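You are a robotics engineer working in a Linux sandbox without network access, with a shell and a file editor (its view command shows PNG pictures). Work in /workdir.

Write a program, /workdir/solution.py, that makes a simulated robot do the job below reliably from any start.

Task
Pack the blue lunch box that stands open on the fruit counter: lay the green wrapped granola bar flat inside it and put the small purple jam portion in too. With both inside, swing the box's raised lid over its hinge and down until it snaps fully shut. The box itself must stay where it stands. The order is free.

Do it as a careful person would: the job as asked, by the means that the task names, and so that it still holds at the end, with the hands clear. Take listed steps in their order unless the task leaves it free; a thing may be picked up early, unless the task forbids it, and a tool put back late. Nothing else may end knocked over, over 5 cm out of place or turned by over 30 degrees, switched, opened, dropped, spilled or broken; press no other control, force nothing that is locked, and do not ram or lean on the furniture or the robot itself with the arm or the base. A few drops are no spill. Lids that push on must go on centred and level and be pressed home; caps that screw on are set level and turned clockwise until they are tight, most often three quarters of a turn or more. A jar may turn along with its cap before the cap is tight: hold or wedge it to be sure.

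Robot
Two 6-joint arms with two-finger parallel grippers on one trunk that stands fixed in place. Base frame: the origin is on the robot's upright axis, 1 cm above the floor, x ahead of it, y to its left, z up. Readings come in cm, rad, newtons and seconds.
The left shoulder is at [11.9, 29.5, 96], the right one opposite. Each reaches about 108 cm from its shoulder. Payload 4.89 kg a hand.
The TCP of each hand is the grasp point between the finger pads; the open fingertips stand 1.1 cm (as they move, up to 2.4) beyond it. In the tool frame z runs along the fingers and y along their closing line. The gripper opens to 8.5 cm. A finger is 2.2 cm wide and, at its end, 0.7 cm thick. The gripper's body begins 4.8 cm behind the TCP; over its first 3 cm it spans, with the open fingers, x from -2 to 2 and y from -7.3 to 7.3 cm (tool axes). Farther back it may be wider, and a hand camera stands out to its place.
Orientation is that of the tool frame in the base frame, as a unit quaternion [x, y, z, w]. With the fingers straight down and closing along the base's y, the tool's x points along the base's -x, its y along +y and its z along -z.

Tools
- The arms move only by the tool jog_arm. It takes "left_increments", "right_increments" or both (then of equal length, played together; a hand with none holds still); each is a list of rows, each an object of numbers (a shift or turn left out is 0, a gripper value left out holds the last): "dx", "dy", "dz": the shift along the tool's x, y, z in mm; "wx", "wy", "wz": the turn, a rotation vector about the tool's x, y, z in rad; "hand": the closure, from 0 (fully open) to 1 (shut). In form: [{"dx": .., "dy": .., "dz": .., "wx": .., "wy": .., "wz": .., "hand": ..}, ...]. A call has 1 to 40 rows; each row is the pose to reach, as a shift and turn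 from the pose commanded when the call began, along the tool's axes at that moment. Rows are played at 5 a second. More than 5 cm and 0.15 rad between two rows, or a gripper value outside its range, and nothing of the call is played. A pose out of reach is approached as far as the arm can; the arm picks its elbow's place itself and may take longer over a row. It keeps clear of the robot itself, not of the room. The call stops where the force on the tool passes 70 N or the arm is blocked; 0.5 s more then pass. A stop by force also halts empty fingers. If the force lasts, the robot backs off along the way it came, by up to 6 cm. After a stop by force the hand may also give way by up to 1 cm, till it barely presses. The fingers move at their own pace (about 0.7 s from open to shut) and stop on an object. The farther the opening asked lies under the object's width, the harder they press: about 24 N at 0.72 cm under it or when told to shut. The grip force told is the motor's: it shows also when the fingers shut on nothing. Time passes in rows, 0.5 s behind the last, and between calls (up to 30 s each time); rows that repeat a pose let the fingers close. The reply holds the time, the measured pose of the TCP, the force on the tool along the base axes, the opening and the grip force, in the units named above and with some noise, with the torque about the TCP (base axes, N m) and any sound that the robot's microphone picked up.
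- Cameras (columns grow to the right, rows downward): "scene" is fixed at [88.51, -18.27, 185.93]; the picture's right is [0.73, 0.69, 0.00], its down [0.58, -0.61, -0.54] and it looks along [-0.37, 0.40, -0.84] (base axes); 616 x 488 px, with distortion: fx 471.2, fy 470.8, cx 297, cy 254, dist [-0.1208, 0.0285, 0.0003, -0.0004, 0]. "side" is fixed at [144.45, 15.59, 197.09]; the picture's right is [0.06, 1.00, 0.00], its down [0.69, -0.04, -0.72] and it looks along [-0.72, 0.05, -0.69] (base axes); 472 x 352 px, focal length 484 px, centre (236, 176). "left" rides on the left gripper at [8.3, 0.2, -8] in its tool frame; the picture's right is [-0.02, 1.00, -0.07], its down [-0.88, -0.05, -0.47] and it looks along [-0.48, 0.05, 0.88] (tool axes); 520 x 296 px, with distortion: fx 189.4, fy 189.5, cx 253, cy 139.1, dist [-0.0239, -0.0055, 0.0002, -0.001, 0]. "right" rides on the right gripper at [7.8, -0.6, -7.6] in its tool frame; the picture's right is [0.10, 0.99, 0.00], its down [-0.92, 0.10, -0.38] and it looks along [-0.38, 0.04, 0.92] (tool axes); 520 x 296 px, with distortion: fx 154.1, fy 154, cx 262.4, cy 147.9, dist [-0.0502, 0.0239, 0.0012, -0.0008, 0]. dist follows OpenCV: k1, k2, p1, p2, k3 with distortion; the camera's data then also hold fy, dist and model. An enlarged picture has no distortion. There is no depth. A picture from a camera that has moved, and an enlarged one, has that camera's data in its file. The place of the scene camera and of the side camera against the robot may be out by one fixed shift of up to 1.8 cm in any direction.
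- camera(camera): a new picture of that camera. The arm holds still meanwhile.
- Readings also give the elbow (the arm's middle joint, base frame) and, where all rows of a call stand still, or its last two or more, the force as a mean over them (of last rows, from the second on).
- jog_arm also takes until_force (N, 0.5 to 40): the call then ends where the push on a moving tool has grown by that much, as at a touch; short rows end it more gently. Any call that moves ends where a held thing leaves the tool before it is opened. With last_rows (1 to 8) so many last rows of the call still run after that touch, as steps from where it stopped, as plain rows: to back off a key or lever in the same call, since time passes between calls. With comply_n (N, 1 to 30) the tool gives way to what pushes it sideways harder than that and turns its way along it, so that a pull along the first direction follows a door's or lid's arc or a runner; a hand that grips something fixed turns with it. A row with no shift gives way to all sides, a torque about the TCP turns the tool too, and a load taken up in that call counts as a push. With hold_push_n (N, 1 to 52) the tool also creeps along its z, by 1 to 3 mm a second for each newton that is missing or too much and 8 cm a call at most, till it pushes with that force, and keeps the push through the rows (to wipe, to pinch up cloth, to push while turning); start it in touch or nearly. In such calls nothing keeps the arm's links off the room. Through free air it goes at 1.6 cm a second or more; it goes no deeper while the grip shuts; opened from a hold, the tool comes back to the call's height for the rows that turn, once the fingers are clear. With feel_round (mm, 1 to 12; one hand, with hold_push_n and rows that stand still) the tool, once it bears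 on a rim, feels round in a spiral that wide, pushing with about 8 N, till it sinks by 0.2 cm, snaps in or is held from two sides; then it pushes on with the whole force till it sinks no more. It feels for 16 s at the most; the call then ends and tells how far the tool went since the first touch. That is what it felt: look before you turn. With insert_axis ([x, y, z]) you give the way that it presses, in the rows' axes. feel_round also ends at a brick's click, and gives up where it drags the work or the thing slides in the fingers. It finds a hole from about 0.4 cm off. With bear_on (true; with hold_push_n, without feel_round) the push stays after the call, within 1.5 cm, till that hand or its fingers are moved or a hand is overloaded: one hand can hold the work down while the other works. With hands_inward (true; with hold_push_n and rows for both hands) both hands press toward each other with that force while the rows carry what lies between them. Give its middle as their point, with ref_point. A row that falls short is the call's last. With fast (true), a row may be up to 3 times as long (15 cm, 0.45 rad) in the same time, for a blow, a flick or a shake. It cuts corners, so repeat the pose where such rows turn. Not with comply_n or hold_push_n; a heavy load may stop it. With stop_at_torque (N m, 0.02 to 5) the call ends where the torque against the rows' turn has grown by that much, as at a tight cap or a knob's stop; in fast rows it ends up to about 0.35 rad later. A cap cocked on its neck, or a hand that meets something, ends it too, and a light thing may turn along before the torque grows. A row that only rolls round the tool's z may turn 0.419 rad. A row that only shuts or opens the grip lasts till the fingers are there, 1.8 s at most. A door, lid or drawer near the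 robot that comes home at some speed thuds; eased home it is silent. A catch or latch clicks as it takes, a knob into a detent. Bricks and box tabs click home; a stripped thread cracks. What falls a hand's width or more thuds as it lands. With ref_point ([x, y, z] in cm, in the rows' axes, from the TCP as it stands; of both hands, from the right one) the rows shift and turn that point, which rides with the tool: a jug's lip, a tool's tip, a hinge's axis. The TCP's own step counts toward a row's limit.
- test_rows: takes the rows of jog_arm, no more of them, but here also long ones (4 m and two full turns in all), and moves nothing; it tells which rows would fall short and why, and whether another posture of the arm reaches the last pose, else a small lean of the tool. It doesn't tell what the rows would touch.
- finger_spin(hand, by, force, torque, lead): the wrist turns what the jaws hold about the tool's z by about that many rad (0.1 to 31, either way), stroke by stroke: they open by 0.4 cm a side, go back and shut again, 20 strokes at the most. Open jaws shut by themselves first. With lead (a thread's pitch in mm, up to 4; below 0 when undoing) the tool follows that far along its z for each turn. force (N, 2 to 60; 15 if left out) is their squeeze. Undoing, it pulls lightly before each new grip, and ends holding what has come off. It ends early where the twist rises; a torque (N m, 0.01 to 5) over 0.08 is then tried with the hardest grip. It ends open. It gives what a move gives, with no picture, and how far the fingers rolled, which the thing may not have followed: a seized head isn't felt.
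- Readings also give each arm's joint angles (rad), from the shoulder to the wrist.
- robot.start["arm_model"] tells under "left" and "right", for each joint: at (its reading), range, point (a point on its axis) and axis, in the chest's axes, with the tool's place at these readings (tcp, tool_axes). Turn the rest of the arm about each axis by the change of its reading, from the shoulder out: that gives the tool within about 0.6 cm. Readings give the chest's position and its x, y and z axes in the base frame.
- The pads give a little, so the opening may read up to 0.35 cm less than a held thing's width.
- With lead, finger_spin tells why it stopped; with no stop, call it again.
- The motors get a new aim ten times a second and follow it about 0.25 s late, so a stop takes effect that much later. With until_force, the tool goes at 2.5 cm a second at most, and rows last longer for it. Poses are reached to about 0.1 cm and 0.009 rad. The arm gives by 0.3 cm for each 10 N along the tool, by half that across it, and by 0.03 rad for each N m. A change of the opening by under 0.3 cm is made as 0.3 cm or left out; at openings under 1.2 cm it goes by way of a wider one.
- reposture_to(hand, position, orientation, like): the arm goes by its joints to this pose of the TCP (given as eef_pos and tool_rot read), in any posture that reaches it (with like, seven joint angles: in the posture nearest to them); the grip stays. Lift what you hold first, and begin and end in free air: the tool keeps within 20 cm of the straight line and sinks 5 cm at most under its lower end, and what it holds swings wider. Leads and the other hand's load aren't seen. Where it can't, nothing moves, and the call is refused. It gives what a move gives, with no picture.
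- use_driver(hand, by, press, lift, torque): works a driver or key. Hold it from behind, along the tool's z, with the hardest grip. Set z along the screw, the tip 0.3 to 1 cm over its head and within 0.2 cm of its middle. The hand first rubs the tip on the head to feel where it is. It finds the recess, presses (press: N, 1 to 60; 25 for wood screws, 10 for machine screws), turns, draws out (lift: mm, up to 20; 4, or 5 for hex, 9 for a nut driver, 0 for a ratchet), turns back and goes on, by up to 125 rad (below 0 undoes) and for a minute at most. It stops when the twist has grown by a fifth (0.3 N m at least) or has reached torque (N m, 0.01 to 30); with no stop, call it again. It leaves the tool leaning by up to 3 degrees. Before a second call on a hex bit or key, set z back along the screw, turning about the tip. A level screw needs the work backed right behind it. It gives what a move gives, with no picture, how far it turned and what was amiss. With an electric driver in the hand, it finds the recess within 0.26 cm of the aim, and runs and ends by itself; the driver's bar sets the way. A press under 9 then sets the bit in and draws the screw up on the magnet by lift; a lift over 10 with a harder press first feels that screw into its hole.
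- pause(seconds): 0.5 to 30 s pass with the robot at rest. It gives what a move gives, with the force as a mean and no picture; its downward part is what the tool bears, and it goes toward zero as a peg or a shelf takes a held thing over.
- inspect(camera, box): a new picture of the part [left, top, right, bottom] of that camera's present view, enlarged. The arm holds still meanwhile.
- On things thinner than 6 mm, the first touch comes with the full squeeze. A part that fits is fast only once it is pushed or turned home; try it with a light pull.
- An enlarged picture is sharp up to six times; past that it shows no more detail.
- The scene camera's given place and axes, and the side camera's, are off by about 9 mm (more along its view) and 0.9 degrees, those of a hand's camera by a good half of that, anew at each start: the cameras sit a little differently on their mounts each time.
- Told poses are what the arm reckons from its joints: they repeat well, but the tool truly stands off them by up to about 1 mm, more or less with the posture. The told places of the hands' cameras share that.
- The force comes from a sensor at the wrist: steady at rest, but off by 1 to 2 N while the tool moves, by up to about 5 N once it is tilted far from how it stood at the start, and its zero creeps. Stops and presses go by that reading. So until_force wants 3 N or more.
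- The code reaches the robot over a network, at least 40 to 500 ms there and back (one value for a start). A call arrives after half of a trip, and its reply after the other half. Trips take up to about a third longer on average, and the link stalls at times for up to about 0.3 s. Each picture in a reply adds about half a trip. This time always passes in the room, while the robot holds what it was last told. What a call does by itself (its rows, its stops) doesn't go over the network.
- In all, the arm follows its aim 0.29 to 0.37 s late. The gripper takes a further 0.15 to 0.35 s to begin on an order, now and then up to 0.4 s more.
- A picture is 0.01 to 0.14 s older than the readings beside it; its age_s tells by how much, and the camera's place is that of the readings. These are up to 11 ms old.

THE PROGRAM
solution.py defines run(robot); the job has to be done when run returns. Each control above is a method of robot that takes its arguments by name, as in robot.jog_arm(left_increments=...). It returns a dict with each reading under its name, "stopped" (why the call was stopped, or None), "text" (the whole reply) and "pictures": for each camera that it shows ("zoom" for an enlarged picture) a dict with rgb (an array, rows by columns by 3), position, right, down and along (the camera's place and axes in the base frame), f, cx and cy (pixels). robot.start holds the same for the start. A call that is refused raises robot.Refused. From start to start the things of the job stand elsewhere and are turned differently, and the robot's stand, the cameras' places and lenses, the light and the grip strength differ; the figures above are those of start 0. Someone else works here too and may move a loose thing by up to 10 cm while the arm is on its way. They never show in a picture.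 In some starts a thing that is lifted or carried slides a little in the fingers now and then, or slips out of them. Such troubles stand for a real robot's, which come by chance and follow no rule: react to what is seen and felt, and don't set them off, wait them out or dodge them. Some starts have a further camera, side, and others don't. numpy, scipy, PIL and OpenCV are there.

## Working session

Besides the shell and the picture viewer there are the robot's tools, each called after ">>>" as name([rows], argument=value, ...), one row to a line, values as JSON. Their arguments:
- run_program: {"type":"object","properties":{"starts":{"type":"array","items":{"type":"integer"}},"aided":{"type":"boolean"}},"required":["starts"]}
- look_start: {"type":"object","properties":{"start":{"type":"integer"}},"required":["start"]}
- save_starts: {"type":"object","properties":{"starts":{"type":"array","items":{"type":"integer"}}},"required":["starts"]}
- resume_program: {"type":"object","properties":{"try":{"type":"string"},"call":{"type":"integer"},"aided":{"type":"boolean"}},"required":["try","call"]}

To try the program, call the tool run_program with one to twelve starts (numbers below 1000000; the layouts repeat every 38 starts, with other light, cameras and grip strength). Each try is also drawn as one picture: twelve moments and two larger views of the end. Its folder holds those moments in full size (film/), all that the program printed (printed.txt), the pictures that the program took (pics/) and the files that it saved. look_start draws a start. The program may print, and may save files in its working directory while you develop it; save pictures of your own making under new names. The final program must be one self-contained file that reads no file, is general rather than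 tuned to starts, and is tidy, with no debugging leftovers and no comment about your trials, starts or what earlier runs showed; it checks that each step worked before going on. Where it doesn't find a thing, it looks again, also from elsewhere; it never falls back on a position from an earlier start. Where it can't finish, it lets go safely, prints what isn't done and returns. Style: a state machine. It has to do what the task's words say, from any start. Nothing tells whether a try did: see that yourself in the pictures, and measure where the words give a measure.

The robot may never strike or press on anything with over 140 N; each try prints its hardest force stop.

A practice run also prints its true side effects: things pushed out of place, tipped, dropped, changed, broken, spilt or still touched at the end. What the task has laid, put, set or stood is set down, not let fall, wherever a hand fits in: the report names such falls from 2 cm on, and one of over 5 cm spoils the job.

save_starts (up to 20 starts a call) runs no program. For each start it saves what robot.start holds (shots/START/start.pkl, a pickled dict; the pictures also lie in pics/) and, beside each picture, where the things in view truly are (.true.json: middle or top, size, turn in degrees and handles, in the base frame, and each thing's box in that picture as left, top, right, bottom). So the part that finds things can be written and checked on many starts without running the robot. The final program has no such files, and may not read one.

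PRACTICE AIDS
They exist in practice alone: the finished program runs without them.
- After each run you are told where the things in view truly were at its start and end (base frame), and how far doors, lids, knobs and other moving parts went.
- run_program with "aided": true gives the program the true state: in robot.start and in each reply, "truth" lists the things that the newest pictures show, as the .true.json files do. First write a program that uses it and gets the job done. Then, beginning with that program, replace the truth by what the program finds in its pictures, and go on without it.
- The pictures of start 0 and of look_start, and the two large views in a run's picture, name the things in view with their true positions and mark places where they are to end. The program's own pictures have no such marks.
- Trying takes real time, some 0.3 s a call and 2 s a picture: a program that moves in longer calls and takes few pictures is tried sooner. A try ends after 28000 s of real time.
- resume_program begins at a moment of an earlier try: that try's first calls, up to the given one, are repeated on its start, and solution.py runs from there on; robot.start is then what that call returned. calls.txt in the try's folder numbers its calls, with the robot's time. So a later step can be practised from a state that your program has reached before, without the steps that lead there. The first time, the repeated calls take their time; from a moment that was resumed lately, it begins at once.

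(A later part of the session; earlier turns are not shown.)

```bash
        outward = back * np.sin(box.lid) + Z * max(np.cos(box.lid), 0)
        stages, tips = [box] + stages, np.array([tips[0] + 3.5 * outward] + tips)
        paths = shift(tips[:, None] + np.outer(aside, along)) @ hands
        choices = []
        for arm in self.arms:
            cost = lean_cost(hands) + 0.15 * np.abs(aside)
            cost += 3 * np.maximum(hands[:, :3, 2] @ back, 0)
            cost += 0.1 * np.abs(arm.to_coords(paths[0])[:, 5] - arm.to_coords(arm.tool)[5])
            cost += IMPOSSIBLE * (np.ptp(arm.to_coords(paths)[..., 5], axis=0) > np.pi)
            cost += self.risk(arm, paths[0], 0.0, [box])
            for stage, tools in zip(stages, paths):
                cost += self.risk(arm, tools, 0.0, [replace(stage, lid=stage.lid - 0.15)])
            choices.append((cost.min(), arm, paths[:, cost.argmin()]))
        cost, arm, path = min(choices, key=lambda choice: choice[0])
        if cost >= IMPOSSIBLE:
            raise Failure("the back of the lid is out of reach")
        return arm, path

    def plan_press(self):
        """An arm and the pose in which its shut fingers touch the shut lid near the catch."""
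        shut = replace(self.box, lid=0.0)
        yaw, lean = grid(YAWS, LEANS)
        tips = shut.push_point + np.outer(FINGER_HALF * np.abs(np.sin(lean)), Z)
        tools = shift(tips) @ pointing_down(yaw, lean) @ shift(-tip_length(0.0) * Z)
        choices = []
        for arm in self.arms:
            way = np.stack(np.broadcast_arrays(arm.to_coords(arm.tool), arm.to_coords(tools)), 1)
            cost = 3 * lean_cost(tools) + self.visit_risk(arm, tools, 0.0, [])
            cost += 0.012 * leg_lengths(way)[:, 0]
            choices.append((cost.min(), arm, tools[cost.argmin()]))
        cost, arm, tool = min(choices, key=lambda choice: choice[0])
        if cost >= IMPOSSIBLE:
            raise Failure("the top of the lid is out of reach")
        return arm, tool


def level_across(item):
    """The item's pose as the closing fingers will leave it: with its y level."""
    if item.is_round:
        return shift(origin(item.pose))
    along = item.pose[:3, 0]
    across = unit(np.cross(Z, along))
    return pose_from(origin(item.pose), along, across, np.cross(along, across))


E
cat > 5_machine.py <<'E'
# ----------------------------------------------------------------------------- state machine

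# Where the hands look from at first: x, y, height over the shoulders, yaw and lean (degrees).
SURVEY = {"right": [(41, -40, 30, -5, 22), (46, -20, 30, -25, 20), (58, -10, 26, -60, 15),
                    (64, -5, 24, 0, 5), (58, -8, 24, 60, 10)],
          "left": [(46, 50, 30, 0, 20), (62, 42, 25, 10, 5), (66, 48, 25, -60, 10),
                   (64, 20, 25, 0, 5), (60, 10, 25, 60, 15)]}

# How far a fit may change a thing; see varied() of Box and Item.
BOX_FREE = np.array([5, 5, 0.5, 0.1, 0.3])
BOX_MOVED = np.array([5, 5, 0.5, 0.001, 0.1])
ITEM_LYING = np.array([5, 5, 0.01, 0.001, 0.001, 0.6, 0.1])
ITEM_FREE = np.array([5, 5, 1.5, 0.2, 0.3, 0.6, 0.03])
ITEM_HELD = np.array([2, 0.1, 0.4, 0.02, 0.15, 0.03, 0.005])

MOST_STEPS, MOST_SETBACKS, MOST_GRIPS, MOST_RELAYS = 120, 12, 10, 3


class State(Enum):
    SURVEY = auto()
    CHOOSE = auto()
    LOCATE = auto()
    APPROACH = auto()
    GRIP = auto()
    CARRY = auto()
    SET_DOWN = auto()
    SWING_LID = auto()
    CHECK_LID = auto()
    PRESS_LID = auto()
    DONE = auto()


class Packer:
    """Each state is a method of the same name that does its step and returns the next state."""

    def __init__(self, robot):
        self.link = Link(robot)
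        self.arms = [Arm(self.link, name) for name in SURVEY]
        self.world = None
        self.name = BAR.name
        self.grasp = self.places = self.target = None
        self.grips = dict.fromkeys((BAR.name, JAM.name), 0)
        self.relays = dict(self.grips)
        self.setbacks = 0
        self.lid_moved = self.lid_shut = False

    @property
    def item(self):
        return self.world.items[self.name]

    def run(self):
        state = State.SURVEY
        try:
            for _ in range(MOST_STEPS):
                if state is State.DONE:
                    break
                try:
                    state = getattr(self, state.name.lower())()
                except Setback as setback:
                    state = self.recover(setback)
        except Failure as failure:
            print(f"Stopping: {failure}.")
        self.withdraw()
        self.report()

    # States

    def survey(self):
        """Calibrate, map the counter and find the things."""
        views = []
        for arm in self.arms[::-1]:
            self.move(arm, [arm.rest], opening=OPEN)
        for arm in self.arms:
            for x, y, height, yaw, lean in SURVEY[arm.name]:
                place = shift([x, y, arm.base[2] + height + 2 * (self.setbacks % 3)])
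                self.move(arm, [place @ pointing_down(*np.radians([yaw, lean]))])
                views.append(arm.look())
            self.move(arm, [arm.rest])
        level = calibrate(views, self.arms, self.arms[0].base[2] + np.arange(-9, 4, 1.5))
        room = Room(views, level)
        box = spot_box(views, level)
        box, share = fit(box, views, BOX_FREE) if box else (None, 0.0)
        if share < 0.45:
            raise Setback("the lunch box wasn't found")
        self.world = World(self.arms, room, box)
        for item in (BAR, JAM):
            item = spot_item(item, views, room)
            if item:
                self.world.note(fit(item, views, ITEM_LYING)[0])
        return State.CHOOSE

    def choose(self):
        """Go on with the first item that isn't packed, or else with the lid."""
        for self.name, item in self.world.items.items():
            if not self.world.is_packed(item):
                if self.world.box.lid < 1.2:
                    raise Failure("the lid is down before the box is packed")
                return State.LOCATE if item.pose is None else State.APPROACH
        return State.SWING_LID

    def locate(self):
        """Find the item anew and see from two sides how it lies."""
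        item = self.item
        self.world.forget(item)
        for target in self.search_points(item):
            views = self.look_at(target)
            guess = spot_item(item, views, self.world.room)
            if not guess:
                continue
            if norm(origin(guess.pose) - target) > 5:
                views = self.look_at(origin(guess.pose))
            views += self.look_at(origin(guess.pose), earlier=views)
            self.check_box(views)
            if self.measure(item, views):
                for other in self.world.things(but=item)[1:]:
                    if self.world.is_packed(other) and self.world.is_packed(self.item):
                        self.measure(other, views)
                return State.CHOOSE
        raise Failure(f"the {item.name} is nowhere to be seen on the counter")

    def approach(self):
        """Bring the open fingers over the item and make sure that it is still there."""
        item, world = self.item, self.world
        self.grasp, self.places = world.plan_transfer(item, self.relays[self.name] < MOST_RELAYS)
        arm = self.grasp.arm
        self.travel(arm, shift(HOVER * Z) @ self.grasp.tool, self.grasp.opening)
        view = arm.look()
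        seen, share = fit(item, [view], ITEM_LYING)
        moved = norm(origin(seen.pose) - origin(item.pose))
        if share < 0.7 or moved > 1.2 or abs(seen.size[0] / item.size[0] - 1) > 0.12:
            world.items[self.name] = spot_item(item, [view], world.room) or item
            return State.LOCATE
        change = level_across(world.note(seen)) @ np.linalg.inv(level_across(item))
        if angle_between(change, np.eye(4)) > 0.1:
            return State.APPROACH
        self.grasp.tool = change @ self.grasp.tool
        return State.GRIP

    def grip(self):
        """Come down around the item till the fingertips touch, close gently and lift."""
        item, grasp, arm = self.item, self.grasp, self.grasp.arm
        self.grips[self.name] += 1
        if self.grips[self.name] > MOST_GRIPS:
            raise Failure(f"the {item.name} doesn't stay in the fingers")
        rests = abs(item.foot - self.world.support(item)) < 0.05
        early = self.lower(arm, grasp.tool, beyond=1.3 if rests else 0.4)
        if early is not None and early > 0.6:
            self.world.bad_tools.append(grasp.tool)
            arm.rise(HOVER - early)
            raise Setback(f"the fingers met something above the {item.name}'s foot")
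        if early is not None:
            arm.rise(tip_length(item.size[1]) - tip_length(grasp.opening) + 0.17)
        asked = item.size[1] - (0.75 if item.is_round else 0.45)
        for tighter in (0.0, 0.3, 0.6):
            arm.set_opening(asked - tighter)
            if arm.squeeze > 7:
                break
        if arm.squeeze > 3:
            arm.load = replace(item, pose=grasp.hold)
            near_box = self.world.box.rim_distance(item.hulls()[0]).min() < 3
            arm.rise(HOVER if near_box else 3.0, step=0.8)
        return State.CARRY if self.still_holds(arm) else State.LOCATE

    def carry(self):
        """Take the item over its place, and see there how it sits in the fingers."""
        arm, world = self.grasp.arm, self.world
        for _ in range(3):
            cost, self.target = world.best_place(arm, arm.load, self.places, arm.tool)
            if cost >= IMPOSSIBLE:
                self.let_go(arm)
                raise Setback(f"the {self.name} can't be placed as it is held")
            self.travel(arm, shift(HOVER * Z) @ self.target)
            view = arm.look()
            if not self.still_holds(arm):
                return State.LOCATE
            before = arm.load.pose
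            seen, share = fit(replace(arm.load, pose=arm.tool @ before), [view], ITEM_HELD)
            if share > 0.6:
                arm.load = replace(arm.load, pose=np.linalg.inv(arm.tool) @ seen.pose)
            slid = (norm(origin(arm.load.pose) - origin(before)) > 0.6
                    or angle_between(arm.load.pose, before) > 0.15)
            if not self.check_box([view]):
                self.places = world.box_places(arm.load)
            elif not slid:
                drift = origin(self.target @ before) - origin(self.target @ arm.load.pose)
                self.target = shift(drift) @ self.target
                return State.SET_DOWN
        raise Setback(f"the {self.name} keeps shifting")

    def set_down(self):
        """Lower the item till it touches, let go and come up."""
        arm = self.grasp.arm
        early = self.lower(arm, self.target, beyond=1.5)
        if not self.still_holds(arm):
            return State.LOCATE
        if early is not None and early > 1.1:
            self.world.bad_tools.append(self.target)
            arm.rise(HOVER - early)
            raise Setback(f"the {self.name} met something above its place")
        self.release(arm)
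        self.relays[self.name] += self.world.box.rim_distance(origin(self.item.pose)) > 0
        return State.LOCATE

    def swing_lid(self):
        """Push the lid over from behind and follow it down."""
        arm, path = self.world.plan_swing()
        self.travel(arm, path[0], 0.0)
        self.lid_moved, self.link.clicks = True, 0
        if arm.follow(path[1:], 0.5, until_force=12):
            arm.follow([shift(2 * (Z + self.world.box.pose[:3, 1])) @ arm.tool], 1.0)
        else:
            self.world.box = replace(self.world.box, lid=0.05)
            arm.rise(3.0)
        return State.CHECK_LID

    def check_lid(self):
        """See whether the lid lies on the box."""
        box = self.world.box
        target = origin(box.pose) + 9 * Z
        views = self.look_at(target, distance=24.0)
        views += self.look_at(target, distance=24.0, earlier=views)
        fits = [fit(replace(box, lid=lid), views, BOX_MOVED) for lid in (0.05, 0.6, 1.2, 1.8)]
        box, share = max(fits, key=lambda result: result[1] + 0.05 * (result[0].lid < 0.3))
        if share < 0.4:
            raise Setback("the lid's position doesn't show")
        self.world.box = box
        return State.PRESS_LID if box.lid < 0.3 else State.SWING_LID

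    def press_lid(self):
        """Press harder and harder till the catch takes, and feel that the lid stays down."""
        arm, tool = self.world.plan_press()
        self.travel(arm, shift(HOVER * Z) @ tool, 0.0)
        ajar = self.lower(arm, tool, beyond=1.0)
        if ajar is None:
            arm.rise(HOVER)
            raise Setback("the fingers didn't meet the lid")
        for force in (16, 28, 40, 40):
            arm.rise(-1.0 - 0.04 * force, step=0.12, until_force=force)
            self.move(arm, [shift(1.5 * Z) @ tool], step=0.6)
            gap = self.lower(arm, tool, beyond=1.0)
            if gap is not None and gap < 0.4 and (self.link.clicks or gap < ajar - 0.25):
                self.lid_shut = True
                break
        arm.rise(HOVER)
        if not self.lid_shut:
            raise Failure("the lid's catch doesn't take")
        return State.DONE

    # Looking

    def look_at(self, target, distance=21.0, earlier=()):
        """A list with one new view of the target, or with none if no hand gets a sight of it."""
        for scale in (1.0, 1.5, 2.0):
            choice = self.world.viewpoint(target, distance * scale, earlier)
            if choice:
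                self.travel(*choice, OPEN)
                return [choice[0].look()]
        return []

    def search_points(self, item):
        """Where to look for an item, the likeliest places first."""
        room, box = self.world.room, self.world.box
        if item.pose is not None:
            yield origin(item.resting(self.world.support(item)).pose)
        for arm in self.arms:
            self.park(arm)
        guess = spot_item(item, self.link.fixed_views(), room)
        if guess:
            yield origin(guess.pose)
        around = to_world(box.pose, np.array([[0, 0, 1], [0, 13, 1], [0, -12, 1], [15, 0, 1],
                                              [-15, 0, 1]]))
        yield from filter(room.on_counter, np.r_[around, room.spots([10.0, 27.0], 20.0) + Z])

    def measure(self, item, views):
        """Fit an item to close views and note it; forget it if it doesn't fit."""
        guesses = [item] if item.pose is not None else []
        guess = spot_item(item, views[-1:], self.world.room)
        if guess:
            guesses += [guess] + [guess.varied(np.array([0, 0, 2, 0, pitch, 0, 0]))
                                  for pitch in (-0.4, 0.4)]
        fits = [fit(guess, views, ITEM_FREE) for guess in guesses]
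        seen, share = max(fits, key=lambda result: result[1] - 0.1 * result[0].tilt,
                          default=(item, 0.0))
        if share < 0.6 or not -1 < seen.foot - self.world.room.level < 8:
            self.world.forget(item)
            return False
        self.world.note(seen)
        return True

    def check_box(self, views):
        """Tell whether the box stands as it did; if not, take in where it is now."""
        world = self.world
        if sum(len(view.outline(world.box)) for view in views) < 50:
            return True
        if fit(world.box, views, 0.01 * BOX_MOVED)[1] > 0.4:
            return True
        guesses = [world.box, replace(world.box, lid=0.05),
                   spot_box(views + self.link.fixed_views(), world.room.level)]
        box, share = max((fit(replace(guess, scale=world.box.scale), views, BOX_MOVED)
                          for guess in guesses if guess), key=lambda result: result[1])
        if share < 0.7:
            return True
        for item in world.things()[1:]:
            if world.is_packed(item):
                item.pose = box.pose @ np.linalg.inv(world.box.pose) @ item.pose
        world.box = box
        return False

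    # Moving

    def move(self, arm, tools, step=4.0, opening=None, until_force=None):
        """A move through free air; where it meets something, the hand backs off."""
        start = origin(arm.tool)
        stopped = arm.follow(tools, step, opening, until_force)
        if arm.load and arm.squeeze < 2:
            return
        if stopped or norm(origin(arm.tool) - origin(tools[-1])) > 1.5:
            back = start - origin(arm.tool)
            arm.follow([shift(unit(back) * min(norm(back), 2.0) + Z) @ arm.tool], 1.0,
                       until_force=15)
            raise Setback(f"the {arm.name} arm didn't get through ({stopped or 'fell short'})")

    def travel(self, arm, goal, opening=None):
        """Go to a pose around what is in the way, by feel where the way is narrow."""
        for other in self.arms:
            if other is not arm and goal is not arm.rest:
                self.park(other)
        tools, risk = self.world.route(arm, goal, max(arm.opening, opening or 0.0))
        step = 2.0 if arm.load or risk > 0.3 else 3.5
        self.move(arm, tools, step, opening, until_force=10 if risk > 1.5 else None)

    def park(self, arm):
        if norm(origin(arm.tool) - origin(arm.rest)) > 3:
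            self.travel(arm, arm.rest)

    def lower(self, arm, goal, beyond):
        """Go down on the goal till a touch. Returns how far above the goal it came, or None."""
        height = arm.tool[2, 3] - goal[2, 3]
        stopped = None
        if height > 2:
            stopped = arm.follow([shift(height * Z) @ goal, shift(Z) @ goal], 0.5,
                                 until_force=TOUCH + 1)
        stopped = stopped or arm.follow([shift(-beyond * Z) @ goal], 0.15, until_force=TOUCH)
        return arm.tool[2, 3] - goal[2, 3] if stopped else None

    def still_holds(self, arm):
        """Tell whether the load is there; if it isn't, the hand comes clear."""
        if arm.load and arm.squeeze >= 2:
            return True
        self.release(arm)
        return False

    def release(self, arm):
        """Open the fingers a little and bring them up over what they held."""
        if arm.load:
            left = replace(arm.load, pose=arm.tool @ arm.load.pose)
            self.world.items[left.name] = left.resting(self.world.support(left))
            arm.load = None
        arm.set_opening(self.item.size[1] + RELEASE_PLAY)
        tips = origin(arm.tool @ shift(tip_length(arm.opening) * Z))[2]
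        if tips < self.world.box.floor + HOVER:
            arm.rise(self.world.box.floor + HOVER + 0.3 - tips)

    def let_go(self, arm):
        """Set the load down on whatever is under it."""
        arm.rise(self.world.room.level - arm.tool[2, 3], step=0.3, until_force=TOUCH)
        self.release(arm)

    # Trouble and the end

    def recover(self, setback):
        """The state to go on from after a setback."""
        self.setbacks += 1
        if self.setbacks > (MOST_SETBACKS if self.world else 2):
            raise Failure(str(setback))
        print(f"Trying again: {setback}.")
        if not self.world:
            return State.SURVEY
        if self.lid_moved:
            return State.CHECK_LID
        return State.CARRY if any(arm.load for arm in self.arms) else State.LOCATE

    def withdraw(self):
        """Leave nothing in the fingers and take both hands clear."""
        for arm in self.arms * 2 if self.world else []:
            try:
                if arm.load:
                    self.let_go(arm)
                self.park(arm)
            except Setback as setback:
                print(f"While withdrawing: {setback}.")

    def report(self):
        missing = [f"the {item.name} isn't in the box" for item in (BAR, JAM)
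                   if not (self.world and self.world.is_packed(self.world.items[item.name]))]
        missing += [] if self.lid_shut else ["the lid isn't shut"]
        print(f"Not done: {'; '.join(missing)}." if missing else
              "Done: the bar and the jam are in the box, and its lid is snapped shut.")


def run(robot):
    Packer(robot).run()
E
cd /workdir && cat > devhook.py <<'E'


# ---- development hook ----
import pickle as _pk, time as _time, traceback as _tb
class _Spy:
    def __init__(s, r):
        s.r=r; s.start=r.start; s.Refused=r.Refused; s.log=[('start',{},r.start)]; s.T={}; s._t(r.start); s.last=r.start
    def _t(s,rep):
        for t in rep.get('truth') or []:
            s.T.setdefault(t['name'],{}).update({k:v for k,v in t.items() if not (k=='size' and t['name']=='lunch box' and 'top' not in t)})
    def __getattr__(s,n):
        def f(**kw):
            rep=getattr(s.r,n)(**kw); s.log.append((n,kw,rep)); s._t(rep); s.last=rep
            ex=[l for l in rep['text'].split('\n') if n=='jog_arm' and not l.startswith(('left','right','chest','clock','truth')) and 'changed by as much' not in l]
            if ex: _P('   call',len(s.log)-1,[e[:200] for e in ex])
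            return rep
        return f
_LOG=[]
def _P(*a): _LOG.append(' '.join(str(x) for x in a))
def _d(t):
    if t.pose is None: return 'None'
    if isinstance(t,Box): return 'box %s yaw %.1f k %.3f lid %.1f'%(origin(t.pose).round(2),np.degrees(heading(t.pose)),t.scale,np.degrees(t.lid))
    return '%s %s yaw %.1f tilt %.1f size %s'%(t.name[:3],origin(t.pose).round(2),np.degrees(heading(t.pose)),np.degrees(t.tilt),t.size[:2].round(2))
def _tool(a,T): return '%s %s lean %.0f roll %.0f'%(a.name,origin(T).round(1),np.degrees(np.arccos(min(1,-T[2,2]))),np.degrees(a.to_coords(T)[5]))
def run(robot):
    global fit
    spy=_Spy(robot); fit0=fit
    def fit(thing,views,fr):
        r=fit0(thing,views,fr); t=spy.T.get('lunch box' if isinstance(thing,Box) else thing.name)
        _P('   fit',len(views),_d(r[0]),'share %.2f'%r[1],*(['| true',t.get('top',t.get('centre')),t['yaw'],t['size'][:2],t.get('tilt')] if t else [])); return r
    def wrap(cls,n,post):
        f=getattr(cls,n)
        def g(*a,**k):
            r=f(*a,**k); post(r,*a,**k); return r
        setattr(cls,n,g)
    for st in State:
        if st is State.DONE: continue
        def mk(n):
            f=getattr(Packer,n)
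            def g(self):
                _P('%s t=%.0f call %d cpu %.0f'%(n.upper(),spy.last['clock'],len(spy.log)-1,_time.process_time()))
                try: return f(self)
                except (Setback,Failure) as e: _P('   !!',repr(e)); raise
            setattr(Packer,n,g)
        mk(st.name.lower())
    wrap(World,'route',lambda r,w,a,g,o:_P('   route',_tool(a,g),'via',origin(r[0][0]).round(),origin(r[0][1]).round(),'risk %.2f'%r[1]))
    wrap(Packer,'lower',lambda r,p,a,g,beyond:_P('   lower',None if r is None else round(r,2),'w',a.opening,'sq',a.squeeze))
    wrap(Arm,'set_opening',lambda r,a,o:_P('   open %.2f ->'%o,a.opening,a.squeeze))
    p=Packer(spy)
    if '_tamper' in globals(): _tamper(p,spy)
    try: p.run()
    except Exception: _P(_tb.format_exc()); print(_tb.format_exc()[-600:])
    print(' '.join(l.split()[0][:3] for l in _LOG if l[:1].isupper()))
    if not hasattr(robot,'replay'):
        open('log.txt','w').write('\n'.join(_LOG)+'\n'); _pk.dump(spy.log,open('log.pkl','wb'))
    return p
E
cat > build.sh <<'E'
#!/bin/sh
cd /workdir; cat src/[1-5]_*.py > core.py
if [ "$1" = final ]; then cp core.py solution.py; else cat core.py devhook.py $1 > solution.py; fi
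E
chmod +x build.sh; ./build.sh; wc -l core.py
cat > off.py <<'E'
import sys,time,pickle
from core import *
from util import load,mont
class R: pass
def world(s):
    D=pickle.load(open(f'runs/005_start{s}/survey.pkl','rb'));r=R();r.start=D['start'];link=Link(r);arms={n:Arm(link,n) for n in SURVEY};views=[]
    for rep in D['views']:
        a=arms[rep['arm']];link.reply=rep;b=a.hand_balls(a.opening)
        views.append(View(rep['pictures']['zoom'],a,np.c_[to_world(a.tool,b[:,:3]),b[:,3]]))
    arms=list(arms.values());t=time.time()
    level=calibrate(views,arms,96+np.arange(-9,4,1.5));t1=time.time();room=Room(views,level);t2=time.time()
    box,sh=fit(spot_box(views,level),views,BOX_FREE);T=load(s)[1];w=World(arms,room,box)
    print(s,'box',(origin(box.pose)-T['lunch box']['top']+.4*Z).round(2),round((np.degrees(heading(box.pose))-T['lunch box']['yaw']+180)%360-180,1),round(np.degrees(box.lid),1),round(sh,2),end=' | ')
    for it in (BAR,JAM):
        g,sh=fit(spot_item(it,views,room),views,ITEM_LYING);w.note(g)
        print((origin(g.pose)-T[it.name]['centre']).round(2),round(g.size[0]-T[it.name]['size'][0],2),round(sh,2),end=' | ')
    print(np.round([t1-t,t2-t1,time.time()-t2],1))
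    link.reply=D['start']
    return w,views
if __name__=='__main__':
    ims=[];W={}
    for s in [0,2,3,4,8,11,18,19,25,28,30,36]:
        w,v=world(s);W[s]=w
        ims.append(cv2.resize(cv2.applyColorMap(np.clip(w.room.heights*10,0,255).astype(np.uint8),cv2.COLORMAP_JET)[::-1,::-1],None,fx=3,fy=3,interpolation=0))
    mont(ims,'v/a.png',3,1,list(W));pickle.dump(W,open('worlds.pkl','wb'))
E
python3 off.py
```

```text
1464 core.pyTraceback (most recent call last):
  File "/workdir/off.py", line 23, in <module>
    w,v=world(s);W[s]=w
        ~~~~~^^^
  File "/workdir/off.py", line 8, in world
    a=arms[rep['arm']];link.reply=rep;b=a.hand_balls(a.opening)
                                                     ^^^^^^^^^
  File "/workdir/core.py", line 622, in opening
    return self.link.reply[f"{self.name}_grip_width"]
           ~~~~~~~~~~~~~~~^^^^^^^^^^^^^^^^^^^^^^^^^^^
KeyError: 'right_grip_width'
```

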